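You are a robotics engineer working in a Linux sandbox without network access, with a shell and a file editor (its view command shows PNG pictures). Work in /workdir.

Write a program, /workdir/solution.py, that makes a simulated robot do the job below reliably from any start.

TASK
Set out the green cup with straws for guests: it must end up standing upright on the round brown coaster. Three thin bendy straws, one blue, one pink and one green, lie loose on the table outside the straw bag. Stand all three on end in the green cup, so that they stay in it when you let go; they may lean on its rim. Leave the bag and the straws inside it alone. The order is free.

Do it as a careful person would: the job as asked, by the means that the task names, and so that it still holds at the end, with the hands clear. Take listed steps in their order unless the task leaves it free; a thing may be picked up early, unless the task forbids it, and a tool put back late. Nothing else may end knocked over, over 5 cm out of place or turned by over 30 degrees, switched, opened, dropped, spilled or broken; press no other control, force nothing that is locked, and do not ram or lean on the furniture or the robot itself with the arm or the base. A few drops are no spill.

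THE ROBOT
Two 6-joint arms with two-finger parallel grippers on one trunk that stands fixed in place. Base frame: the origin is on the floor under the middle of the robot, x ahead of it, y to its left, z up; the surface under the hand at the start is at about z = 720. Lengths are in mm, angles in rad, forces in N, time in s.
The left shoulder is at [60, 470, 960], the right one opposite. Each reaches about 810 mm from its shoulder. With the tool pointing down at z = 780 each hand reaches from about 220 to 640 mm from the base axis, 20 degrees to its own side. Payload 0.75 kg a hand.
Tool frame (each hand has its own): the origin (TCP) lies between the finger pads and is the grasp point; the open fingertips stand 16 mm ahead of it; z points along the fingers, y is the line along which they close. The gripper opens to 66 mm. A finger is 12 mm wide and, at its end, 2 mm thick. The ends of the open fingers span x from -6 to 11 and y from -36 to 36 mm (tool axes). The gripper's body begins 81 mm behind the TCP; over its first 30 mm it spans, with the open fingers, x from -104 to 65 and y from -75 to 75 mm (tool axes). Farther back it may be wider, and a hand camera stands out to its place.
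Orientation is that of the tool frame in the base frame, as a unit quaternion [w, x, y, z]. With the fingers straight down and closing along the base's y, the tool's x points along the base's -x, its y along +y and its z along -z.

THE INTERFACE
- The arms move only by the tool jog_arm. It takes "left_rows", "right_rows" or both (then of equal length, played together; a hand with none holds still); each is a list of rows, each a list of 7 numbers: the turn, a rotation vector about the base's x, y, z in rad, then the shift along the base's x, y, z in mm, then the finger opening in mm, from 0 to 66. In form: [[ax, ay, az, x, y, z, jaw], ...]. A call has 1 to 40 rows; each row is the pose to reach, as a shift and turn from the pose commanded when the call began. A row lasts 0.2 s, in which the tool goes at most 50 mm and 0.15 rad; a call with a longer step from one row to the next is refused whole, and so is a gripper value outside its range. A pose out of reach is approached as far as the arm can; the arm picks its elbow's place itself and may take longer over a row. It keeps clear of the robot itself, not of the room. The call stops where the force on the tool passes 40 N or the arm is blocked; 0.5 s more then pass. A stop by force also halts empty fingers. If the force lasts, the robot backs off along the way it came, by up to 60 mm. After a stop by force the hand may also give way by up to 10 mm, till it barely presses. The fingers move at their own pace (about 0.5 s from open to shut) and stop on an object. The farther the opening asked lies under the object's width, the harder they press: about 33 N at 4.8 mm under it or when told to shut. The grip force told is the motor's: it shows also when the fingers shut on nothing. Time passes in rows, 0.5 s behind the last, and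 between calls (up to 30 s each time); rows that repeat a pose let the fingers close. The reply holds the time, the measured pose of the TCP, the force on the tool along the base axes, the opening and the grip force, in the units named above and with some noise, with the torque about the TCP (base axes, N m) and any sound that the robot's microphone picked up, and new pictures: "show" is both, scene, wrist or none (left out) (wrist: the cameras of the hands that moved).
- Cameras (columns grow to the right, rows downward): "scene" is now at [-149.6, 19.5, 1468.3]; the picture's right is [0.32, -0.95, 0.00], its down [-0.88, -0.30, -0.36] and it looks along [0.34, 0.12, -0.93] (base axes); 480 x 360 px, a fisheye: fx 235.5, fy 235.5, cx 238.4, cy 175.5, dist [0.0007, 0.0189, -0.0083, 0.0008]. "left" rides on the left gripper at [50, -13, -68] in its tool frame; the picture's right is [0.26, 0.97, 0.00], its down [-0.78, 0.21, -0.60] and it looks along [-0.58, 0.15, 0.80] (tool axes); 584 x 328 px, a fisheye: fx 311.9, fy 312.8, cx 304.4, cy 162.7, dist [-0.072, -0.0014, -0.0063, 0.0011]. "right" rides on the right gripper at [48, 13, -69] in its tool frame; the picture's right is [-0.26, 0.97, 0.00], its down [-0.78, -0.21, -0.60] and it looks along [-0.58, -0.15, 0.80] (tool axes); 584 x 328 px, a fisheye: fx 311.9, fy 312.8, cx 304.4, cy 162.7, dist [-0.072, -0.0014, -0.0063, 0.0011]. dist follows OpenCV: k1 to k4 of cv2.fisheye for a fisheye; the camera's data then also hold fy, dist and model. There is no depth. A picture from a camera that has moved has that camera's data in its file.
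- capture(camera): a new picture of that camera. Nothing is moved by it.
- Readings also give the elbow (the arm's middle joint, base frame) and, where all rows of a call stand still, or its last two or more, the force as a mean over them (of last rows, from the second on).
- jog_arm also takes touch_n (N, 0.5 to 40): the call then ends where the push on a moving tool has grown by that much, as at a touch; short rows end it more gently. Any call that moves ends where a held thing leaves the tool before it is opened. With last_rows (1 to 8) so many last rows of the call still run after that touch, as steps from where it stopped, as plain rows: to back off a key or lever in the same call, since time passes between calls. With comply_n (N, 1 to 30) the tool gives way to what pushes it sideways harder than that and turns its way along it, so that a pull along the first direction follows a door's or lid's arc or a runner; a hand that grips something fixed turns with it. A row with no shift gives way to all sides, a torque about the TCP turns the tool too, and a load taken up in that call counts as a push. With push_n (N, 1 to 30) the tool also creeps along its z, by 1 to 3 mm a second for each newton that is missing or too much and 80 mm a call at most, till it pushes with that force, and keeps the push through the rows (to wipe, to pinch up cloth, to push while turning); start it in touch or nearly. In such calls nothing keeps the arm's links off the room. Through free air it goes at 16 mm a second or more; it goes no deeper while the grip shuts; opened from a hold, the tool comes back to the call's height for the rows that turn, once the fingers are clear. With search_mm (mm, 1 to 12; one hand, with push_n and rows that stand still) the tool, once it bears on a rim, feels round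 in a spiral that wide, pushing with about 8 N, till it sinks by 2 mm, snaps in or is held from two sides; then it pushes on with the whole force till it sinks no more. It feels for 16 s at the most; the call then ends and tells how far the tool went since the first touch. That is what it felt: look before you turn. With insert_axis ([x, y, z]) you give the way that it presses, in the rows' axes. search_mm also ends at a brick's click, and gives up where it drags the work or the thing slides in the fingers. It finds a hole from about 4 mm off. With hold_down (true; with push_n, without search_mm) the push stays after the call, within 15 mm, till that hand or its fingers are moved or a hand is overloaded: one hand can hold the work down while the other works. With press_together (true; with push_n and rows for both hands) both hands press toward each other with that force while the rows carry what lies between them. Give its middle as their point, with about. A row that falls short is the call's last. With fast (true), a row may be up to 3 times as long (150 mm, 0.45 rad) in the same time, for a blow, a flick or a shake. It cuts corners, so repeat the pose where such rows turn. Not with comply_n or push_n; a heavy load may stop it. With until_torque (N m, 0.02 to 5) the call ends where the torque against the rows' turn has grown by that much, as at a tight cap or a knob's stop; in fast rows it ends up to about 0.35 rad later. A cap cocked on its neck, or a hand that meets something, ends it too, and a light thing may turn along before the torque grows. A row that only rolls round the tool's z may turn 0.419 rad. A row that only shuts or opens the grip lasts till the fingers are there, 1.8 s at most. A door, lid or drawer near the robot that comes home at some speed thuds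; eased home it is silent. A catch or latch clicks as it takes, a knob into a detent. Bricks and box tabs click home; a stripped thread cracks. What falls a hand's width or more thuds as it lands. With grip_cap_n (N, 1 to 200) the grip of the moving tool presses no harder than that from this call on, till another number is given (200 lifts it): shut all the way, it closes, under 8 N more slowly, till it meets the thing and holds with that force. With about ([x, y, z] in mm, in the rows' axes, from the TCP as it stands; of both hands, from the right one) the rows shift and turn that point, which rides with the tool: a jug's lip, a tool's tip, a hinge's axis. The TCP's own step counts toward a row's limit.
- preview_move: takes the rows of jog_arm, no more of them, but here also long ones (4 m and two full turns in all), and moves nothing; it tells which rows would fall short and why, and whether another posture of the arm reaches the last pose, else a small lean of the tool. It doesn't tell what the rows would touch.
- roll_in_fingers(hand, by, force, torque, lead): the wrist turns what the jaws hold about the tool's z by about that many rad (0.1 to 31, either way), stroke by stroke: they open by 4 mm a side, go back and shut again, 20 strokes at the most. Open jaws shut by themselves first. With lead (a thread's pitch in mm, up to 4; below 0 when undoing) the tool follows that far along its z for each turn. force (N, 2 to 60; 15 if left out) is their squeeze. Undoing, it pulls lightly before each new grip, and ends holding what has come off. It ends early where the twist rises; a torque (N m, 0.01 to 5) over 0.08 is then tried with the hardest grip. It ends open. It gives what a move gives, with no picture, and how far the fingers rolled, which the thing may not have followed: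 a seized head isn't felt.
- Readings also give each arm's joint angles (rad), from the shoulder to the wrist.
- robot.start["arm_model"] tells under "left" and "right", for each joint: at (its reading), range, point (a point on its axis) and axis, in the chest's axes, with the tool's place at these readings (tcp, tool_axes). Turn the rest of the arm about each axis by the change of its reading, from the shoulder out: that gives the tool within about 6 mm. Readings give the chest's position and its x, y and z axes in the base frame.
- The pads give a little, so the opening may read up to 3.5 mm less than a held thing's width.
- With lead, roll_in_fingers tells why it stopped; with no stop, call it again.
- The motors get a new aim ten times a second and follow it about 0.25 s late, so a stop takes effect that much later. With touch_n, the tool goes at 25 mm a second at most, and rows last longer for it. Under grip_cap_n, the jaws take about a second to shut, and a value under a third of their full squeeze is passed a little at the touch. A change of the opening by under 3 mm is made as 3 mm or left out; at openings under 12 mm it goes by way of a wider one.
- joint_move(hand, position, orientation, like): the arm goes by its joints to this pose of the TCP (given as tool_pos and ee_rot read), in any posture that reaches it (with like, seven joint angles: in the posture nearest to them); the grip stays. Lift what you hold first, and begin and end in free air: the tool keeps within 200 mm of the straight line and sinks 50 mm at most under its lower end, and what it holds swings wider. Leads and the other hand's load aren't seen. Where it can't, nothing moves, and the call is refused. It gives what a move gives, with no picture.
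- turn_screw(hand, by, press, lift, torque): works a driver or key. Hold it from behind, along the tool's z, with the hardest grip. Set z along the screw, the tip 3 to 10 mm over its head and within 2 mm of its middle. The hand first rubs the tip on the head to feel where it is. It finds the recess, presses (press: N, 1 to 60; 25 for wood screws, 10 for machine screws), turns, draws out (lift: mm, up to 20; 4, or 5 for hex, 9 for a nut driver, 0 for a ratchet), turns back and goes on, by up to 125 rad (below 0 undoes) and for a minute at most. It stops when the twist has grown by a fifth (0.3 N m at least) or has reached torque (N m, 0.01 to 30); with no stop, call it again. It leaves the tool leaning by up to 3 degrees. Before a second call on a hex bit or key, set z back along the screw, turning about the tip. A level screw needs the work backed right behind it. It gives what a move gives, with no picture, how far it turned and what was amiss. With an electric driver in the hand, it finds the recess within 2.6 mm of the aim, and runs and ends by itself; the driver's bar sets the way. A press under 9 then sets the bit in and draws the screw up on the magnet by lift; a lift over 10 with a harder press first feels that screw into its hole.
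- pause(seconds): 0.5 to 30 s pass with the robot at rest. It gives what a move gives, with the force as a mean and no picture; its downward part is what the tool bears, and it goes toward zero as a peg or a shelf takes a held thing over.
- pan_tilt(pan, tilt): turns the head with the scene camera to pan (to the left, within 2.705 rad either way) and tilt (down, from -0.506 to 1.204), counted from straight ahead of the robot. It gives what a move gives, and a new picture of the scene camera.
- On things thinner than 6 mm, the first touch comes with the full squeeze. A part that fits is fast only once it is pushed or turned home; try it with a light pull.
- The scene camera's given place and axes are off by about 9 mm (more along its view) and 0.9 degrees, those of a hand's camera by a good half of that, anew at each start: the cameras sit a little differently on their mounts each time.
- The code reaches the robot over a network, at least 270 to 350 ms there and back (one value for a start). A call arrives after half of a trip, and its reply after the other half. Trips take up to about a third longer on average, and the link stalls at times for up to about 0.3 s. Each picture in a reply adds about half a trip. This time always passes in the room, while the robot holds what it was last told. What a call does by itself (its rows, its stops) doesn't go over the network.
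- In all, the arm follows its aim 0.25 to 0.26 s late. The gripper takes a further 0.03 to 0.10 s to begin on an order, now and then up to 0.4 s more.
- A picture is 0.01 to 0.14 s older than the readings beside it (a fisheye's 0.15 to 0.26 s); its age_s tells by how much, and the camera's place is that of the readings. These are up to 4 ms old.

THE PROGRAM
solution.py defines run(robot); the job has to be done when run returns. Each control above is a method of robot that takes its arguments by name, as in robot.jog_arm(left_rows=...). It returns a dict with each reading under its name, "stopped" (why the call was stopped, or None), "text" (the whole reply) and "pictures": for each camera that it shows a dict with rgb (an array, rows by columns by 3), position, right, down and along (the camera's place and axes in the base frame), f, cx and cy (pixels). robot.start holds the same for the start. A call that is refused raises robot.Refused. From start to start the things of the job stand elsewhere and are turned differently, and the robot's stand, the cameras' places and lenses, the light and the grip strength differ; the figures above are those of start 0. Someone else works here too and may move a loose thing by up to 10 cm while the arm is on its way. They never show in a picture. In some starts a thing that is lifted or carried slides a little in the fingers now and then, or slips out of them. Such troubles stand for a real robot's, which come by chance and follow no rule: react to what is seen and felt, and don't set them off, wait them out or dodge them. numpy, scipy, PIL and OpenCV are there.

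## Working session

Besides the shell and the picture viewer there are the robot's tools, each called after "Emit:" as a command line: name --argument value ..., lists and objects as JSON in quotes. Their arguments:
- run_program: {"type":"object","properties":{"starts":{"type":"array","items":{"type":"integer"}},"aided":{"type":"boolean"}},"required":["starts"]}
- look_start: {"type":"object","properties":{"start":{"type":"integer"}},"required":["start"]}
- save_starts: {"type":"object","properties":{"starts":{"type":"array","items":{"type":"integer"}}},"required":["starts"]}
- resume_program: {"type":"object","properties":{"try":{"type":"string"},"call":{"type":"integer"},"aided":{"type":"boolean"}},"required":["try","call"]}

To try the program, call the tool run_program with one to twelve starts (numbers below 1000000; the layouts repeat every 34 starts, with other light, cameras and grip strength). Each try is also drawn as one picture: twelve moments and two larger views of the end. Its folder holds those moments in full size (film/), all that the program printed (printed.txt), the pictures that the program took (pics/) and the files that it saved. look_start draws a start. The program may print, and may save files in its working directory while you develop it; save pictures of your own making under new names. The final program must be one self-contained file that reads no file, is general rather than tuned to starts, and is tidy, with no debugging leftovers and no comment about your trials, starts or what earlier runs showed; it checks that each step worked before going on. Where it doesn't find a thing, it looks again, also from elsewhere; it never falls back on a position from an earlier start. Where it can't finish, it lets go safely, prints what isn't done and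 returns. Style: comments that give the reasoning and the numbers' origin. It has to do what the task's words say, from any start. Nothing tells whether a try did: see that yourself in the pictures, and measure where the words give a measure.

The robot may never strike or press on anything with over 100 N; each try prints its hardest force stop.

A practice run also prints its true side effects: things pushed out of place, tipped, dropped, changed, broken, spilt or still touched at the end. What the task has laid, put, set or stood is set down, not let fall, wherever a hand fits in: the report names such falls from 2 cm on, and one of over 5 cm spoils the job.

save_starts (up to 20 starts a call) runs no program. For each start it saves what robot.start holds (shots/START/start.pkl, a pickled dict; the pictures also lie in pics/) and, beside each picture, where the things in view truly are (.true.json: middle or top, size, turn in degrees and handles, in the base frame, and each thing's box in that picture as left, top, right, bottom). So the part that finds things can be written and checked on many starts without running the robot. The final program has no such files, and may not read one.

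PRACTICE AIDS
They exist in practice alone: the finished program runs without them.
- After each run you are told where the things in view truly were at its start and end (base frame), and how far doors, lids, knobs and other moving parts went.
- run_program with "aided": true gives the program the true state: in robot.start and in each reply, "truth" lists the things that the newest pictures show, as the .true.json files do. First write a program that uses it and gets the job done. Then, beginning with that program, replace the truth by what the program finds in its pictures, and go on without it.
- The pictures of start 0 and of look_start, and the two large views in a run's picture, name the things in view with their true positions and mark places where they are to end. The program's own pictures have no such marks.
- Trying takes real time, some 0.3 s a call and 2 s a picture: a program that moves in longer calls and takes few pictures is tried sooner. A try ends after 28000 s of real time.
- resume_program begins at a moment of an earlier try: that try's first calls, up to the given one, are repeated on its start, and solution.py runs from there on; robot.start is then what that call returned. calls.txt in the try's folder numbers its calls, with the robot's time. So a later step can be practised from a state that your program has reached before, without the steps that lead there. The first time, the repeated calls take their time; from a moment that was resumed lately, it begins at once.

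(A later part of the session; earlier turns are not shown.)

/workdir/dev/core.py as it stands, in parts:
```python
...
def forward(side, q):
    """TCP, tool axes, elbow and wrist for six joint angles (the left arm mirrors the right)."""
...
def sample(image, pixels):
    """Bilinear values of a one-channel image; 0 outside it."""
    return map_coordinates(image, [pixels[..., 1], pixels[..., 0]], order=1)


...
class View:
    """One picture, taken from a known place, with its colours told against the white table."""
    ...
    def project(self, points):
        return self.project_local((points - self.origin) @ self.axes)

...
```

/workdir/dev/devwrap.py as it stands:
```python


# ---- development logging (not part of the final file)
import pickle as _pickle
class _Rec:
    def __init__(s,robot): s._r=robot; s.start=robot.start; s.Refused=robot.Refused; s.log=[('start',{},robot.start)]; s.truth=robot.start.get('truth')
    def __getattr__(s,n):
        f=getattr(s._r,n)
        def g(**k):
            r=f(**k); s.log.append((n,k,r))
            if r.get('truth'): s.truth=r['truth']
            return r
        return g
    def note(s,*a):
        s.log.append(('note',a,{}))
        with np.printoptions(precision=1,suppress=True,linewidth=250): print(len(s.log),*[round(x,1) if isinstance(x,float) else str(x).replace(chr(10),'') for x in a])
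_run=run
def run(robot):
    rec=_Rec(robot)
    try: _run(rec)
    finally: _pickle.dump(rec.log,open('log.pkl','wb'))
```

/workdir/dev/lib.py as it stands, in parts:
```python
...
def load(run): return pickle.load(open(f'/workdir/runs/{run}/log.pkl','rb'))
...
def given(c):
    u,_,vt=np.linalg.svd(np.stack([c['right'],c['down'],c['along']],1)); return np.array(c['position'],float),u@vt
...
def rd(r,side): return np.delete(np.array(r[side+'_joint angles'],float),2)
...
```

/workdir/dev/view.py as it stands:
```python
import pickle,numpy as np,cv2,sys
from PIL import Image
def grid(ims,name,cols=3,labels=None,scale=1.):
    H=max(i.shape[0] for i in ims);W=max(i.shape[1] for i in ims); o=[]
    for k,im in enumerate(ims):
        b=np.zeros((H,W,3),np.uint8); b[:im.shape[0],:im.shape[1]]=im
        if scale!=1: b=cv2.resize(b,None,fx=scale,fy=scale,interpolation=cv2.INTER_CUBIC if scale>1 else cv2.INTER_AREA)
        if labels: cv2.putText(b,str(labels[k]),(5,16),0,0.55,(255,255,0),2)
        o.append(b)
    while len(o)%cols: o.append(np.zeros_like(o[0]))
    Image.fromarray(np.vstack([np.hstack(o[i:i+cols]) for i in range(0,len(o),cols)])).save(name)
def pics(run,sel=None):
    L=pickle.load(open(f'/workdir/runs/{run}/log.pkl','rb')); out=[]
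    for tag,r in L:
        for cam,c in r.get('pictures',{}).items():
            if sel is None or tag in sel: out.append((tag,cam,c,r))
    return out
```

```bash
cd /workdir/dev && cat > g.py <<'EOF'
exec(open('/workdir/dev/lib.py').read())
L=load('012_start6')
st=[L[i-1][2] for i,e in enumerate(L) if e[0]=='note']
def gap(c,side):
    g=c['rgb'].astype(np.float32).mean(2)
    pts=np.array([[3.5,y,13] for y in np.arange(-22,22.01,.1)])
    p,R=forward(side,rd(L[0][2],side))[:2]; o,A=given(L[0][2]['pictures'][side])
    v=View(side,L[0][2]['pictures'][side],(o-p)@R,R.T@A) if side not in VV else VV[side]; VV[side]=v
    pr=sample(g,v.project(pts)); lo=np.percentile(pr,5); return pr
VV={}
ims=[r['pictures']['left']['rgb'][0:170,220:400] for r in st]
for i,e in enumerate(L):
    if e[0]=='mark' and e[1]==(200,9.5,5.5): ims.append(L[i-3][2]['pictures']['left']['rgb'][0:170,220:400])
grid(ims,'../m0.png',8,[r['left_width'] for r in st]+['']*14)
print([(r['left_width'],r['right_width']) for r in st])
EOF
python g.py
```

```text
[(19.8, 19.8), (13.7, 13.7), (9.4, 9.4), (6.8, 6.8), (3.0, 2.2), (0.0, 0.0), (6.0, 6.0), (8.1, 8.1), (13.0, 13.0)]
```

View /workdir/m0.png

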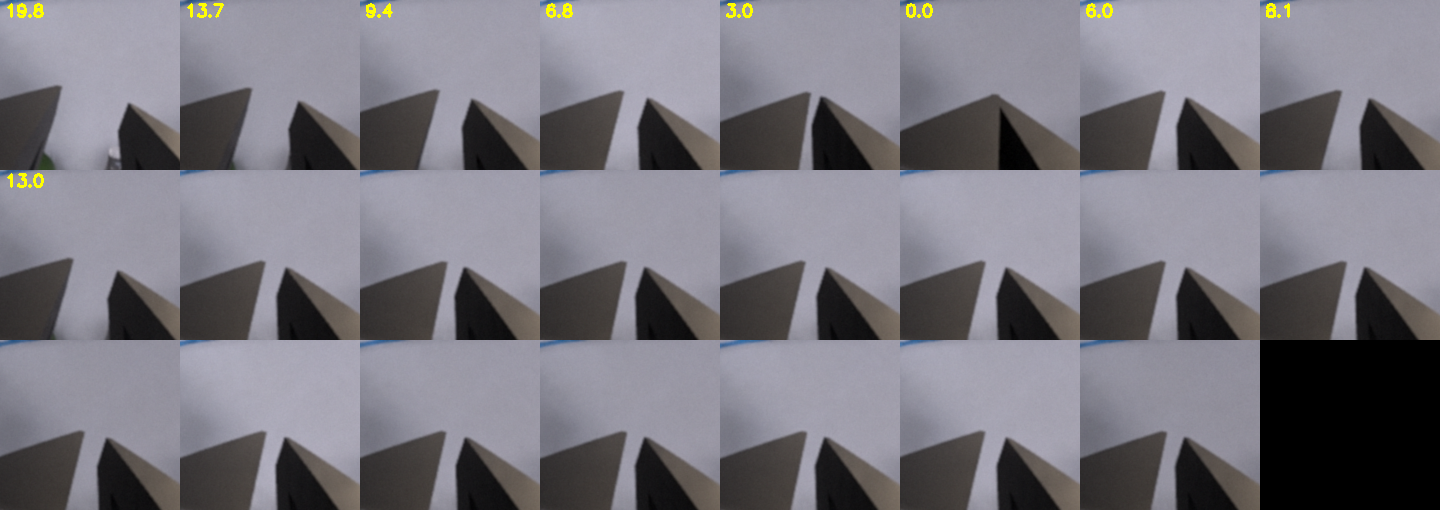

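```bash
cd /workdir/dev && cat > g.py <<'EOF'
exec(open('/workdir/dev/lib.py').read())
L=load('012_start6')
st=[L[i-1][2] for i,e in enumerate(L) if e[0]=='note']
def gap(c):
    g=c['rgb'][...,2].astype(np.float32)[112:120,215:390].mean(0); return np.clip((g-85)/(140-85),0,1).sum()
G=np.array([gap(r['pictures']['left']) for r in st]); W=np.array([r['left_width'] for r in st]); o=np.argsort(W)
print(np.c_[W,G][o].T)
f=np.polyfit(G[W>1],W[W>1],1); cur=None
for i,e in enumerate(L):
    if e[0]=='mark':
        if e[1]!=cur: print('\n',e[1],end=' '); cur=e[1]
        a,b,c=L[i-3][2],L[i-2][2],L[i-1][2]
        print(f"[{L[i-4][2]['left_width']} p{np.polyval(f,gap(a['pictures']['left'])):.1f} r{a['left_width']} p{np.polyval(f,gap(b['pictures']['left'])):.1f} r{c['left_width']}]",end=' ')
print(L[32][2]['text'][:100],L[32][2]['pictures']['left'].get('age_s'))
EOF
python g.py
```

```text
[[ 0.    3.    6.    6.8   8.1   9.4  13.   13.7  19.8 ]
 [72.29 57.53 61.92 62.23 60.1  64.35 71.85 73.78 90.86]]

 (200, 9.5, 5.5) [10.0 p5.6 r6.0 p5.1 r6.0] [10.0 p5.9 r4.8 p6.2 r4.8] [9.8 p5.1 r5.2 p4.8 r5.2] [10.1 p5.6 r6.0 p4.3 r6.0] [10.0 p6.4 r6.0 p6.6 r6.0] [9.9 p5.5 r5.9 p6.1 r5.9] [9.8 p5.3 r5.2 p3.9 r5.2] [10.1 p4.2 r6.4 p7.2 r6.4] [8.8 p6.9 r5.5 p7.7 r5.5] [8.8 p4.8 r5.6 p4.7 r5.6] [9.1 p4.5 r5.1 p4.6 r5.1] [10.1 p5.6 r5.1 p5.5 r5.1] [10.1 p5.9 r6.1 p5.7 r6.1] [10.1 p3.0 r5.1 p7.4 r5.1] 
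 (200, 30, 5.5) [30.2 p7.1 r6.2 p6.5 r6.2] [30.2 p6.9 r6.5 p3.8 r6.5] [30.6 p5.8 r4.9 p4.8 r4.9] [29.9 p5.9 r5.9 p6.3 r5.9] [29.9 p6.7 r5.9 p4.5 r5.9] [29.8 p5.9 r5.5 p5.6 r5.5] [30.6 p6.1 r4.9 p6.9 r4.9] [30.0 p5.1 r6.0 p4.0 r6.0] 
 (16, 10, 5.5) [10.0 p10.0 r5.5 p5.6 r5.5] [10.4 p5.2 r4.8 p6.2 r4.8] [9.8 p10.9 r7.4 p7.2 r4.8] [9.6 p7.0 r7.0 p4.8 r7.0] [10.0 p6.4 r8.1 p9.8 r6.1] [10.1 p6.7 r5.5 p7.7 r5.3] [10.3 p7.0 r11.4 p5.3 r7.2] [10.1 p6.9 r6.5 p5.3 r6.5] [10.5 p7.6 r4.9 p7.9 r4.9] [10.0 p6.0 r9.4 p6.8 r5.5] 
 (3, 10, 5.5) [10.4 p5.7 r4.9 p6.9 r4.9] [9.8 p4.8 r5.5 p6.2 r5.5] [9.1 p5.5 r4.7 p6.7 r4.7] [9.4 p6.2 r5.5 p4.3 r5.5] [10.4 p4.3 r4.8 p3.5 r4.8] [9.6 p4.6 r6.2 p6.2 r6.2] [10.3 p7.0 r4.5 p4.3 r4.5] [9.2 p5.3 r4.7 p4.0 r4.7] 
 (3, 12, 0) [11.7 p13.3 r0.0 p15.5 r0.0] [12.0 p7.4 r0.4 p8.5 r0.4] [12.3 p15.7 r0.0 p18.5 r0.0] [12.0 p10.6 r0.3 p11.9 r0.3] [12.2 p7.2 r0.9 p7.7 r0.9] [12.0 p10.1 r0.0 p12.6 r0.0] 
 (200, 34, 30) [34.1 p32.7 r30.0 p33.2 r30.0] [34.1 p33.4 r30.0 p32.2 r30.0] [34.1 p33.1 r30.0 p32.4 r30.0] [34.1 p33.0 r30.0 p33.0 r30.0] [34.1 p32.3 r30.0 p33.4 r30.0] [34.1 p32.7 r30.0 p32.5 r30.0] Traceback (most recent call last):
  File "/workdir/dev/g.py", line 14, in <module>
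    print(L[32][2]['text'][:100],L[32][2]['pictures']['left'].get('age_s'))
                                 ~~~~~~~~~~~~~~~~~~~~^^^^^^^^
KeyError: 'left'
```

```bash
cd /workdir/dev && python - <<'EOF'
s=open('g.py').read()
s=s.replace("g=c['rgb'][...,2].astype(np.float32)[112:120,215:390].mean(0); return np.clip((g-85)/(140-85),0,1).sum()","g=c['rgb'][...,2].astype(np.float32)[118:126,215:390].mean(0); g/=c['rgb'][40:60,280:340,2].mean(); return np.clip((g-.68)/.17,0,1).sum()")
s=s.split("print(L[32]")[0]
open('g.py','w').write(s)
EOF
python g.py
```

```text
[[ 0.    3.    6.    6.8   8.1   9.4  13.   13.7  19.8 ]
 [46.8  31.34 40.5  43.39 46.66 49.84 58.31 60.09 74.34]]

 (200, 9.5, 5.5) [10.0 p6.0 r6.0 p5.9 r6.0] [10.0 p4.6 r4.8 p4.6 r4.8] [9.8 p5.1 r5.2 p5.1 r5.2] [10.1 p6.1 r6.0 p6.0 r6.0] [10.0 p6.0 r6.0 p5.9 r6.0] [9.9 p6.0 r5.9 p6.0 r5.9] [9.8 p5.2 r5.2 p5.1 r5.2] [10.1 p6.6 r6.4 p6.6 r6.4] [8.8 p5.4 r5.5 p5.4 r5.5] [8.8 p5.5 r5.6 p5.5 r5.6] [9.1 p5.0 r5.1 p5.0 r5.1] [10.1 p4.9 r5.1 p5.0 r5.1] [10.1 p6.1 r6.1 p6.1 r6.1] [10.1 p5.0 r5.1 p5.1 r5.1] 
 (200, 30, 5.5) [30.2 p6.3 r6.2 p6.4 r6.2] [30.2 p6.6 r6.5 p6.7 r6.5] [30.6 p4.8 r4.9 p4.8 r4.9] [29.9 p5.9 r5.9 p6.0 r5.9] [29.9 p5.7 r5.9 p5.7 r5.9] [29.8 p5.5 r5.5 p5.5 r5.5] [30.6 p4.8 r4.9 p4.9 r4.9] [30.0 p6.1 r6.0 p6.1 r6.0] 
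 (16, 10, 5.5) [10.0 p11.1 r5.5 p5.3 r5.5] [10.4 p4.6 r4.8 p4.6 r4.8] [9.8 p12.3 r7.4 p7.9 r4.8] [9.6 p7.5 r7.0 p7.5 r7.0] [10.0 p8.5 r8.1 p11.3 r6.1] [10.1 p8.8 r5.5 p5.3 r5.3] [10.3 p9.0 r11.4 p7.6 r7.2] [10.1 p9.6 r6.5 p6.7 r6.5] [10.5 p4.8 r4.9 p4.9 r4.9] [10.0 p8.2 r9.4 p5.3 r5.5] 
 (3, 10, 5.5) [10.4 p4.7 r4.9 p4.7 r4.9] [9.8 p5.5 r5.5 p5.5 r5.5] [9.1 p4.5 r4.7 p4.6 r4.7] [9.4 p5.4 r5.5 p5.4 r5.5] [10.4 p4.6 r4.8 p4.6 r4.8] [9.6 p6.4 r6.2 p6.5 r6.2] [10.3 p4.3 r4.5 p4.3 r4.5] [9.2 p4.6 r4.7 p4.5 r4.7] 
 (3, 12, 0) [11.7 p6.8 r0.0 p7.2 r0.0] [12.0 p3.7 r0.4 p3.5 r0.4] [12.3 p7.7 r0.0 p8.0 r0.0] [12.0 p3.6 r0.3 p3.6 r0.3] [12.2 p2.6 r0.9 p2.6 r0.9] [12.0 p4.7 r0.0 p4.7 r0.0] 
 (200, 34, 30) [34.1 p30.6 r30.0 p30.6 r30.0] [34.1 p30.6 r30.0 p30.6 r30.0] [34.1 p30.6 r30.0 p30.6 r30.0] [34.1 p30.7 r30.0 p30.7 r30.0] [34.1 p30.6 r30.0 p30.7 r30.0] [34.1 p30.7 r30.0 p30.6 r30.0] 
```

```bash
cd /workdir/dev; ls -la; cat mk.sh; wc -l p*.py; cat p1_head.py
```

```text
total 248
drwxr-xr-x 2 agent agent  4096 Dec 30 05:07 .
drwxr-xr-x 7 agent agent  4096 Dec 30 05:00 ..
-rw-r--r-- 1 agent agent  5164 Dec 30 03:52 ba.py
-rw-r--r-- 1 agent agent  2927 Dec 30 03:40 base.py
-rw-r--r-- 1 agent agent  4550 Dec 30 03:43 cal.py
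-rw-r--r-- 1 agent agent  1960 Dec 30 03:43 cal2.py
-rw-r--r-- 1 agent agent  1413 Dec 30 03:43 col.py
-rw-r--r-- 1 agent agent 57611 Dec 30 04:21 core.py
-rw-r--r-- 1 agent agent   796 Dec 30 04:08 devwrap.py
-rw-r--r-- 1 agent agent   893 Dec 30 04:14 dr.py
-rw-r--r-- 1 agent agent  1576 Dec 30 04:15 dr2.py
-rw-r--r-- 1 agent agent  1808 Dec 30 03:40 e1.py
-rw-r--r-- 1 agent agent  2443 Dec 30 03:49 e2.py
-rw-r--r-- 1 agent agent  2189 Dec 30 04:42 e3.py
-rw-r--r-- 1 agent agent   587 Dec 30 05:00 e4.py
-rw-r--r-- 1 agent agent  1264 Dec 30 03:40 expbase.py
-rw-r--r-- 1 agent agent  2940 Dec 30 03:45 fing.py
-rw-r--r-- 1 agent agent  1148 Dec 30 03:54 fr.py
-rw-r--r-- 1 agent agent   616 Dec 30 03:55 fr2.py
-rw-r--r-- 1 agent agent   782 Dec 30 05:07 g.py
-rw-r--r-- 1 agent agent  1340 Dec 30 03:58 gl.py
-rw-r--r-- 1 agent agent  1932 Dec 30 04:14 lib.py
-rwxr-xr-x 1 agent agent   150 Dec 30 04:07 mk.sh
-rw-r--r-- 1 agent agent  2212 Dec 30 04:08 o1.txt
-rw-r--r-- 1 agent agent  2177 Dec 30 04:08 o2.txt
-rw-r--r-- 1 agent agent  1938 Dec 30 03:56 orn.py
-rw-r--r-- 1 agent agent  4870 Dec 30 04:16 p1_head.py
-rw-r--r-- 1 agent agent 12880 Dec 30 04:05 p2_view.py
-rw-r--r-- 1 agent agent  6582 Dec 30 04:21 p3_hand.py
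-rw-r--r-- 1 agent agent  7580 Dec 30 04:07 p4_cal.py
-rw-r--r-- 1 agent agent  8045 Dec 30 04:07 p5_plan.py
-rw-r--r-- 1 agent agent 17654 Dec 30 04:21 p6_job.py
-rw-r--r-- 1 agent agent  1282 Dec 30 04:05 t_cal.py
-rw-r--r-- 1 agent agent  1560 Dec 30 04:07 t_plan.py
-rw-r--r-- 1 agent agent   894 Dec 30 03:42 view.py
#!/bin/sh
cd /workdir/dev && cat p1_head.py p2_view.py p3_hand.py p4_cal.py p5_plan.py p6_job.py > core.py && cat core.py devwrap.py > ../solution.py
  124 p1_head.py
  240 p2_view.py
  143 p3_hand.py
  132 p4_cal.py
  164 p5_plan.py
  350 p6_job.py
 1153 total
"""Set the green cup on the cork coaster and stand the three loose straws in it.

Lengths are in mm and angles in rad, in the base frame unless a name says otherwise.
"""
import math
from collections import Counter
from itertools import product

import cv2
import numpy as np
from scipy.ndimage import map_coordinates
from scipy.optimize import least_squares
from scipy.spatial.transform import Rotation

# ---------------------------------------------------------------------------------------------
# The things of the job (sizes as measured on them)

TABLE = 720.0
CUP_RADIUS, CUP_HEIGHT, CUP_WALL, CUP_FLOOR = 42.5, 103.0, 2.5, 4.0
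COASTER_RADIUS, COASTER_HEIGHT = 50.0, 6.0
SHAPE = {"cup": (CUP_RADIUS, CUP_HEIGHT), "coaster": (COASTER_RADIUS, COASTER_HEIGHT)}
# The cup's outside bears a purple figure and, at these angles round from it, two loops.
FIGURE_REACH, FIGURE_HEIGHT = 54.0, 69.0
ORNAMENTS = np.radians([0.0, -36.0, 144.0])
GLASS_RADIUS, GLASS_HEIGHT = 38.5, 92.0
STRAW_LENGTH, STRAW_RADIUS = 197.0, 3.0
STRAWS = ("blue", "pink", "green")
# Hues in degrees, once the table's own colour is taken for white (see View).
HUE = {"coaster": 5, "cup": 60, "green": 125, "blue": 172, "figure": 227, "pink": 318}

# ---------------------------------------------------------------------------------------------
# The robot (link lengths and ranges as in robot.start["arm_model"])

SIDES = ("left", "right")
OTHER = {"left": "right", "right": "left"}
OUTWARD = {"left": 1.0, "right": -1.0}
UPPER_ARM, FOREARM, HAND, CRANK = 305.85, 300.0, 199.7, 0.196
# The joints' ranges less 0.1; the elbow and the wrist also keep away from their straight
# postures, near which a small step of the tool takes a large one of the joints.
JOINT_LOW = np.array([-2.95, -1.7, 0.6, -2.95, 0.25, -2.95])
JOINT_HIGH = np.array([2.95, 1.12, 3.0, 2.95, 2.1, 2.95])
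PLAY = np.radians([0.1, 0.9, 0.25, 0.15, 0.2, 0.15])  # by how much friction holds each joint back
FLANGE = np.array([[0.0, 0, 1], [0, 1, 0], [-1, 0, 0]])  # tool axes in the last link's axes
DOWN = np.diag([-1.0, 1.0, -1.0])                        # fingers down, camera facing ahead
UP = np.array([0.0, 0.0, 1.0])
OPEN = 66.0
# Outlines of the fingertips as the hand's camera sees them (tool x and z on the gripping face): a
# point of the upper edge, the two corners of the end, a point of the lower edge.
NEAR_FINGER = np.array([[20.5, -17.0], [8.5, 16.0], [-1.7, 16.0], [-3.5, 2.0]])
FAR_FINGER = np.array([[13.8, -7.0], [8.5, 16.0], [-1.7, 16.0], [-5.2, 0.5]])


def rot_x(a):
    c, s = math.cos(a), math.sin(a)
    return np.array([[1, 0, 0], [0, c, -s], [0, s, c]])


def rot_y(a):
    c, s = math.cos(a), math.sin(a)
    return np.array([[c, 0, s], [0, 1, 0], [-s, 0, c]])


def rot_z(a):
    c, s = math.cos(a), math.sin(a)
    return np.array([[c, -s, 0], [s, c, 0], [0, 0, 1]])


def turn(vector):
    """Rotation matrix of a rotation vector."""
    return cv2.Rodrigues(np.array(vector, float))[0]


def turn_vector(matrix):
    return Rotation.from_matrix(matrix).as_rotvec()


def unit(v):
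    return v / np.linalg.norm(v, axis=-1, keepdims=True)


def heading(angle):
    return np.array([math.cos(angle), math.sin(angle), 0.0])


def wrap(angle):
    return (angle + math.pi) % (2 * math.pi) - math.pi


def tool_axes(yaw, pitch=0.0, roll=0.0):
    """Fingers down with the camera facing along yaw; pitch swings them that way, roll sideways."""
    return rot_z(yaw) @ rot_y(-pitch) @ rot_x(roll) @ DOWN


def shoulder(side):
    return np.array([60.0, 470.0 * OUTWARD[side], 960.0])


def forward(side, q):
    """TCP, tool axes, elbow and wrist for six joint angles (the left arm mirrors the right)."""
    s = -OUTWARD[side]
    waist = rot_z(s * q[0])
    elbow = shoulder(side) + UPPER_ARM * (waist @ rot_y(q[1] + CRANK))[:, 2]
    forearm = waist @ rot_y(q[1] + q[2] - math.pi / 2)
    wrist = elbow + FOREARM * forearm[:, 0]
    axes = forearm @ rot_x(s * q[3]) @ rot_y(q[4]) @ rot_x(s * q[5]) @ FLANGE
    return wrist + HAND * axes[:, 2], axes, elbow, wrist


def inverse(side, tcp, axes):
    """Joint angles with the elbow up and the wrist bent forward, or None beyond reach."""
    s = -OUTWARD[side]
    x, y, z = tcp - HAND * axes[:, 2] - shoulder(side)
    span = math.sqrt(x * x + y * y + z * z)
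    if not 120 < span < UPPER_ARM + FOREARM - 1:
        return None
    yaw, rise = math.atan2(y, x), math.asin(z / span)
    lift = math.acos((UPPER_ARM**2 + span**2 - FOREARM**2) / (2 * UPPER_ARM * span)) + rise
    droop = math.acos((FOREARM**2 + span**2 - UPPER_ARM**2) / (2 * FOREARM * span)) - rise
    m = (rot_z(yaw) @ rot_y(droop)).T @ axes @ FLANGE.T
    return np.array([s * yaw, math.pi / 2 - lift - CRANK, droop + lift + CRANK,
                     s * math.atan2(m[1, 0], -m[2, 0]), math.acos(max(-1, min(1, m[0, 0]))),
                     s * math.atan2(m[0, 1], m[0, 2])])
```

```bash
cd /workdir/dev; cat p2_view.py p3_hand.py
```

```text
# ---------------------------------------------------------------------------------------------
# Pictures

def sample(image, pixels):
    """Bilinear values of a one-channel image; 0 outside it."""
    return map_coordinates(image, [pixels[..., 1], pixels[..., 0]], order=1)


def edge_near(image, pixels, normals, reach):
    """Shift each pixel along its normal onto the dark-to-bright edge, to a part of a pixel."""
    steps = np.arange(-reach, reach + 0.1, 0.25)
    profile = sample(image, pixels[:, None] + steps[None, :, None] * normals[:, None])
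    weight = np.maximum(np.diff(profile, axis=1), 0) ** 2
    return pixels + normals * (weight @ (steps[1:] - 0.125) / (weight.sum(1) + 1e-6))[:, None]


def cylinder_miss(origin, rays, foot, radius, height):
    """By how much each ray passes outside an upright cylinder, and how far away that is."""
    sink = np.minimum(rays[:, 2], -1e-3)
    near, far = (foot[2] + height - origin[2]) / sink, (foot[2] - origin[2]) / sink
    offset, flat = origin[:2] - foot[:2], rays[:, :2]
    way = np.clip(-(flat @ offset) / ((flat**2).sum(1) + 1e-9), near, far)
    return np.linalg.norm(offset + flat * way[:, None], axis=1) - radius, way


def on_level(origin, rays, z):
    """Where rays meet the level z; rays that do not sink land very far away."""
    return origin + rays * ((z - origin[2]) / np.minimum(rays[..., 2], -1e-3))[..., None]


def stated_place(picture):
    """A camera's place and axes as the robot states them, with the rounding taken out."""
    u, _, vt = np.linalg.svd(np.stack([picture["right"], picture["down"], picture["along"]], 1))
    return np.array(picture["position"], float), u @ vt


def in_work_area(p):
    """The part of the table that the hands can reach, with a rim to spare."""
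    return 100 < p[0] < 850 and abs(p[1]) < 600


class Streak:
    """A straight stripe in a picture: its two end rays, and what lies just beyond each end."""

    def __init__(self, ends, beyond, width):
        self.ends, self.beyond, self.width = ends, beyond, width
        self.normal = unit(np.cross(ends[0], ends[1]))


class View:
    """One picture, taken from a known place, with its colours told against the white table."""

    def __init__(self, camera, picture, origin, axes, joints=None):
        self.camera, self.joints, self.origin, self.axes = camera, joints, origin, axes
        self.focal = np.array([picture["f"], picture.get("fy", picture["f"])], float)
        self.centre = np.array([picture["cx"], picture["cy"]], float)
        self.dist = np.array(picture.get("dist", np.zeros(4)), float)
        self.fine = camera != "scene"  # from the head, a straw is hardly two pixels wide
        rgb = cv2.GaussianBlur(np.asarray(picture["rgb"], np.float32), (0, 0), 0.8)
        self.size = np.array(rgb.shape[1::-1])
        self.rgb = rgb / self._table_colour(rgb)
        self.level = self.rgb.mean(2)
        # Logarithms make the colour independent of shade; the 0.05 tames grain in the dark.
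        red, green, blue = np.moveaxis(np.log(self.rgb + 0.05), 2, 0)
        u, v = (red - blue) / math.sqrt(2), (2 * green - red - blue) / math.sqrt(6)
        self.hue, self.strength = np.degrees(np.arctan2(v, u)), np.hypot(u, v)
        self.bare = ((self.strength < 0.16) & (self.level > 0.42)).astype(np.float32)
        self.black = ((self.strength < 0.2) & (self.level < 0.36)).astype(np.float32)

    def _table_colour(self, rgb):
        """The table is the brightest large thing where the work area is expected."""
        x, y = np.meshgrid(np.arange(200.0, 800, 8), np.arange(-400.0, 400, 8))
        pixels = self.project(np.stack([x.ravel(), y.ravel(), np.full(x.size, TABLE)], 1))
        pixels = np.unique(pixels[self.contains(pixels)].astype(int), axis=0)
        colours = rgb[pixels[:, 1], pixels[:, 0]] if len(pixels) > 300 else rgb.reshape(-1, 3)
        blue = colours[:, 2]  # the channel in which the wooden wall is dark
        return np.maximum(np.median(colours[blue >= np.percentile(blue, 70)], axis=0), 20)

    def _bend(self, angle):
        return 1 + sum(k * angle ** (2 * i + 2) for i, k in enumerate(self.dist))

    def project_local(self, v):
        """Pixels of points given in the camera's axes (OpenCV's fisheye model)."""
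        off_axis = np.linalg.norm(v[..., :2], axis=-1, keepdims=True) + 1e-9
        angle = np.minimum(np.arctan2(off_axis, v[..., 2:]), 1.5)
        return self.centre + self.focal * angle * self._bend(angle) * v[..., :2] / off_axis

    def project(self, points):
        return self.project_local((points - self.origin) @ self.axes)

    def rays(self, pixels):
        """Unit rays of pixels in the camera's axes."""
        v = (pixels - self.centre) / self.focal
        angle = bent = np.linalg.norm(v, axis=-1, keepdims=True) + 1e-9
        for _ in range(8):
            angle = bent / self._bend(angle)
        return np.concatenate([np.sin(angle) * v / bent, np.cos(angle)], axis=-1)

    def contains(self, pixels, border=2):
        return np.all((pixels >= border) & (pixels < self.size - 1 - border), axis=-1)

    def coloured(self, name, hue_range, strength):
        off_hue = np.abs((self.hue - HUE[name] + 180) % 360 - 180)
        return ((off_hue < hue_range) & (self.strength > strength)).astype(np.uint8)

    @staticmethod
    def patches(mask, least):
        """Connected patches of a mask, largest first, as masks."""
        count, labels, stats, _ = cv2.connectedComponentsWithStats(mask)
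        order = sorted(range(1, count), key=lambda k: -stats[k, cv2.CC_STAT_AREA])
        return [labels == k for k in order[:12] if stats[k, cv2.CC_STAT_AREA] >= least]

    def _outline(self, patch):
        """Rays along a patch's edge, only where it borders on bare table and so is not hidden."""
        contours = cv2.findContours(patch.astype(np.uint8), cv2.RETR_EXTERNAL,
                                    cv2.CHAIN_APPROX_NONE)[0]
        ring = max(contours, key=len)[:, 0].astype(float)
        along = np.roll(ring, -3, axis=0) - np.roll(ring, 3, axis=0) + 1e-6
        normals = unit(np.stack([-along[:, 1], along[:, 0]], 1))
        reach = 4.0 if self.fine else 3.0
        free = (sample(self.bare, ring + reach * normals) > 0.9) & self.contains(ring, 6)
        return self.rays(edge_near(self.rgb[..., 2], ring[free], normals[free], reach))

    def find_round(self, name, base=TABLE, slack=2.5):
        """The coaster or the upright cup: (middle of its foot, rays of its outline) or None.

        The thing's known shape is slid over the table until it fits a patch of its colour; that
        rejects the stain, the sponge and the bottle, and copes with a part being hidden.
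        """
        radius, height = SHAPE[name]
        mask = self.coloured(name, 14, 0.27) if name == "coaster" else self.coloured(name, 24, 0.25)
        best, best_score = None, 0.0
        for patch in self.patches(mask, 200 if self.fine else 60):
            inside = np.argwhere(patch)[:, ::-1].astype(float)
            area, inside = len(inside), self.rays(inside[::max(1, len(inside) // 60)]) @ self.axes.T
            guess = on_level(self.origin, unit(inside.mean(0)), base + height / 2)
            pixel = np.linalg.norm(guess - self.origin) / self.focal[0]
            if not in_work_area(guess) or not 500 < area * pixel**2 < 20000:
                continue
            outline = self._outline(patch)
            if len(outline) * pixel < 90:  # under a third of the way round fixes no place
                continue
            edge = outline @ self.axes.T

            def miss(xy, rays):
                return cylinder_miss(self.origin, rays, (*xy, base), radius, height)[0]

            def misfit(xy):
                return (np.minimum(np.abs(miss(xy, edge[::3])), 10).mean()
                        + np.clip(miss(xy, inside), 0, 10).mean())

            start = min((guess[:2] + d for d in product(range(-48, 49, 8), repeat=2)), key=misfit)
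            xy = least_squares(miss, start, args=(edge,), loss="cauchy", f_scale=slack / 2).x
            fits = np.abs(miss(xy, edge)) < max(slack, pixel)
            score = fits.sum() * pixel
            if fits.mean() > 0.6 and (miss(xy, inside) < 6).mean() > 0.9 and score > best_score:
                best, best_score = (np.array([*xy, base]), outline[fits]), score
        return best

    def streaks(self, colour):
        """Straight stripes of a straw's colour, largest first; pieces in one line are joined."""
        tint = self.strength * np.cos(np.radians(self.hue - HUE[colour]))
        # Taking away whatever is wider than a straw removes the bluish floor and shadows.
        kernel = np.ones((45, 45) if self.fine else (7, 7), np.uint8)
        thin = cv2.morphologyEx(np.maximum(tint, 0), cv2.MORPH_TOPHAT, kernel)
        least = 0.17 if self.fine else 0.085
        mask = self.coloured(colour, 22, least) & (thin > least) & (self.level > 0.14)
        pieces = [np.argwhere(p)[:, ::-1] for p in self.patches(mask, 25 if self.fine else 10)]
        found = []
        while pieces:
            pixels = pieces.pop(0)
            rays = self.rays(pixels)
            _, spread, (middle, along, normal) = np.linalg.svd(rays, full_matrices=False)
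            if spread[1] < 2.5 * spread[2]:
                continue
            width = math.sqrt(12 / len(rays)) * spread[2]  # of an evenly filled stripe
            in_line = [np.abs(self.rays(p) @ normal).mean() < 0.8 * width for p in pieces]
            pixels = np.vstack([pixels] + [p for p, yes in zip(pieces, in_line) if yes])
            pieces = [p for p, yes in zip(pieces, in_line) if not yes]
            found.append(self._streak(pixels, tint, width))
        return found

    def _streak(self, pixels, tint, width):
        rays = self.rays(pixels)
        weight = np.sqrt(tint[pixels[:, 1], pixels[:, 0]])[:, None]
        middle, along, _ = np.linalg.svd(rays * weight, full_matrices=False)[2]
        middle = middle * np.sign(middle[2])
        angles = np.arctan2(rays @ along, rays @ middle)
        ends, beyond = [], []
        for limit, way in ((angles.min(), -1), (angles.max(), 1)):
            # The true end lies where the colour has faded to half, whatever the blur.
            steps = limit + way * np.arange(-10, 8.1, 0.25) / self.focal[0]
            line = np.outer(np.cos(steps), middle) + np.outer(np.sin(steps), along)
            trace = self.project_local(line)
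            profile = sample(tint * self.level, trace)
            strong = np.nonzero(profile[:49] >= 0.5 * np.median(profile[:24]))[0]
            ends.append(line[strong[-1] if len(strong) else 40])
            past = trace[52:]
            if not self.contains(past).all() or sample(self.black, past).mean() > 0.3:
                beyond.append("hidden")
            else:
                beyond.append("table" if sample(self.bare, past).mean() > 0.7 else "thing")
        return Streak(np.array(ends), beyond, width)

    def find_lying(self, colour, slack=8.0):
        """A straw on the table: (visible ends, which of them are true ends, streak) or None."""
        for streak in self.streaks(colour):
            ends = on_level(self.origin, streak.ends @ self.axes.T, TABLE + STRAW_RADIUS)
            length = np.linalg.norm(ends[1] - ends[0])
            width = streak.width * np.linalg.norm(ends - self.origin, axis=1).mean()
            true = [b == "table" for b in streak.beyond]
            shortest = STRAW_LENGTH - slack if all(true) else 40
            if (in_work_area(ends.mean(0)) and shortest < length < STRAW_LENGTH + slack
                    and 3 < width < (14 if self.fine else 20)):
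                return ends, true, streak
        return None

    def whole_straw(self, found, former=None):
        """Both ends of a lying straw that may be partly hidden, counted from its surest end."""
        ends, true, _ = found
        along = unit(ends[1] - ends[0])
        middle = ends.mean(0)
        if any(true):
            k = min((k for k in (0, 1) if true[k]), key=lambda k: math.dist(ends[k], self.origin))
            middle = ends[k] + (0.5 - k) * STRAW_LENGTH * along
        elif former is not None:
            room = max(0, STRAW_LENGTH - math.dist(*ends)) / 2
            middle += np.clip((former.mean(0) - middle) @ along, -room, room) * along
        return middle + np.outer((-0.5, 0.5), STRAW_LENGTH * along)

    def find_figure(self, cup):
        """The direction in which the purple figure sticks out of the cup, or None."""
        for patch in self.patches(self.coloured("figure", 22, 0.2) & (self.level > 0.2), 25):
            ray = unit(self.rays(np.argwhere(patch)[:, ::-1]).mean(0)) @ self.axes.T
            out = on_level(self.origin, ray, cup[2] + FIGURE_HEIGHT) - cup
            if abs(math.hypot(*out[:2]) - FIGURE_REACH) < 16:
                return math.atan2(out[1], out[0])
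        return None



# ---------------------------------------------------------------------------------------------
# Moving an arm. A pose is a pair (TCP, tool axes); a path is a list of joint angles.

class Setback(Exception):
    """A step did not work out; the job then looks afresh and tries again."""


def shifted(pose, by):
    return pose[0] + by, pose[1]


def backed_off(pose, distance):
    return shifted(pose, -distance * pose[1][:, 2])


def separation(a, b):
    """Distance and angle between two poses."""
    cosine = (np.trace(a[1].T @ b[1]) - 1) / 2
    return np.linalg.norm(a[0] - b[0]), math.acos(max(-1, min(1, cosine)))


def paced(side, path, step):
    """The path cut into rows of at most step mm, leaving room under the limits of a row."""
    fine = np.vstack([np.linspace(a, b, 2 + int(np.abs(b - a).max() / 0.05))
                      for a, b in zip(path, path[1:])])
    poses = [forward(side, q) for q in fine]
    moves = np.array([separation(a, b) for a, b in zip(poses, poses[1:])]) / (step, step / 320)
    swings = np.abs(np.diff(fine, axis=0)).max(1) / (step / 200)
    clock = np.cumsum(np.r_[0, np.maximum(moves.max(1), swings) + 1e-9])
    ticks = np.linspace(0, clock[-1], math.ceil(clock[-1]) + 1)[1:]
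    return np.stack([np.interp(ticks, clock, angles) for angles in fine.T], 1)


class Hand:
    """One arm: where it truly is, and how to steer it in spite of the friction in its joints."""

    def __init__(self, robot, side):
        self.robot, self.side = robot, side
        self.offsets = np.zeros(6)  # true joint angles less the readings; found by calibrate()
        self.lead = np.zeros(6)     # commanded joint angles less the readings
        self.jaw = OPEN
        self.straw = None           # points along a held straw, in the tool frame
        self._read(robot.start)
        (tcp, axes), (origin, camera) = self.pose, stated_place(robot.start["pictures"][side])
        self.mount = (origin - tcp) @ axes, axes.T @ camera  # the camera in the tool frame

    def _read(self, reply):
        # The third of the seven readings belongs to a joint that these arms do not have.
        self.readings = np.delete(reply[self.side + "_joint angles"], 2)
        self.width, self.force = reply[self.side + "_width"], reply[self.side + "_grasp_force"]

    @property
    def joints(self):
        return self.readings + self.offsets

    @property
    def pose(self):
        return forward(self.side, self.joints)[:2]

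    def reach(self, pose):
        """Joint angles for a pose, or None where they would come close to a limit."""
        q = inverse(self.side, *pose)
        if q is not None and np.all((JOINT_LOW < q - self.offsets) & (q - self.offsets < JOINT_HIGH)):
            return q
        return None

    def line(self, *poses):
        """The path along straight lines through poses, or None if the arm cannot follow it."""
        path = []
        for a, b in zip(poses, poses[1:]):
            distance, angle = separation(a, b)
            swing = turn_vector(b[1] @ a[1].T)
            for part in np.linspace(0, 1, 2 + int(max(distance / 20, angle / 0.1))):
                q = self.reach((a[0] + part * (b[0] - a[0]), turn(part * swing) @ a[1]))
                if q is None or (path and np.abs(q - path[-1]).max() > 0.5):
                    return None
                path.append(q)
        return path

    def _jog(self, aims, pressing=False, **options):
        """One call through the given joint angles; returns why it was stopped, or None."""
        tcp, axes = forward(self.side, self.readings + self.lead)[:2]
        rows, last, lead = [], self.joints, self.lead
        for q in aims:
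            # A joint trails its command by its play, so the command leads in the way it turns.
            lead, last = np.clip(lead + 6 * (q - last), -PLAY, PLAY), q
            aim = forward(self.side, q - self.offsets + lead)
            rows.append([*turn_vector(aim[1] @ axes.T).tolist(), *(aim[0] - tcp).tolist(), self.jaw])
        reply = self.robot.jog_arm(**{self.side + "_rows": rows}, **options)
        self._read(reply)
        # A stop sets the command back to where the tool is.
        self.lead = np.zeros(6) if reply["stopped"] else last + lead - self.joints
        if not pressing:
            self.lead = np.clip(self.lead, -PLAY, PLAY)
        return reply["stopped"]

    def follow(self, path, step=26.0, within=6.0):
        """Go along a path through free air and come to rest near its end."""
        aims = list(paced(self.side, [self.joints, *path], step))
        calls = [aims[k:k + 38] for k in range(0, len(aims), 38)]
        goal = forward(self.side, aims[-1])
        for call in calls + 3 * [None]:
            distance, angle = separation(self.pose, goal)
            if call is None and distance < within and angle < within / 150:
                return
            call = call or list(paced(self.side, [self.joints, aims[-1]], 3))[:38]
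            stopped = self._jog(call + call[-1:])
            if stopped:
                raise Setback(f"the {self.side} arm was stopped ({stopped})")
        if separation(self.pose, goal)[0] > 15:
            raise Setback(f"the {self.side} arm did not arrive")

    def slide(self, *poses, step=15.0, within=3.0):
        """Go along straight lines through poses."""
        path = self.line(self.pose, *poses)
        if path is None:
            raise Setback(f"the {self.side} arm cannot reach that far")
        self.follow(path, step, within)

    def feel(self, pose, step=3, pressing=False):
        """Creep toward a pose until something pushes back; returns the way that was left."""
        path = self.line(self.pose, pose)
        if path is None:
            raise Setback(f"the {self.side} arm cannot reach that far")
        aims = list(paced(self.side, path, step))[:39]
        self._jog(aims + aims[-1:], pressing)
        return separation(self.pose, pose)[0]

    def set_jaw(self, opening, force=None):
        """Move the fingers with the arm at rest; the rows cover the second that they may take."""
        self.jaw = float(opening)
        self._jog(7 * [self.joints], **({"grip_cap_n": force} if force else {}))

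    def camera_place(self, readings):
        tcp, axes = forward(self.side, readings + self.offsets)[:2]
        return tcp + axes @ self.mount[0], axes @ self.mount[1]

    def look(self):
        self.robot.pause(seconds=0.5)
        picture = self.robot.capture(camera=self.side)["pictures"][self.side]
        return View(self.side, picture, *self.camera_place(self.readings), self.readings)
```

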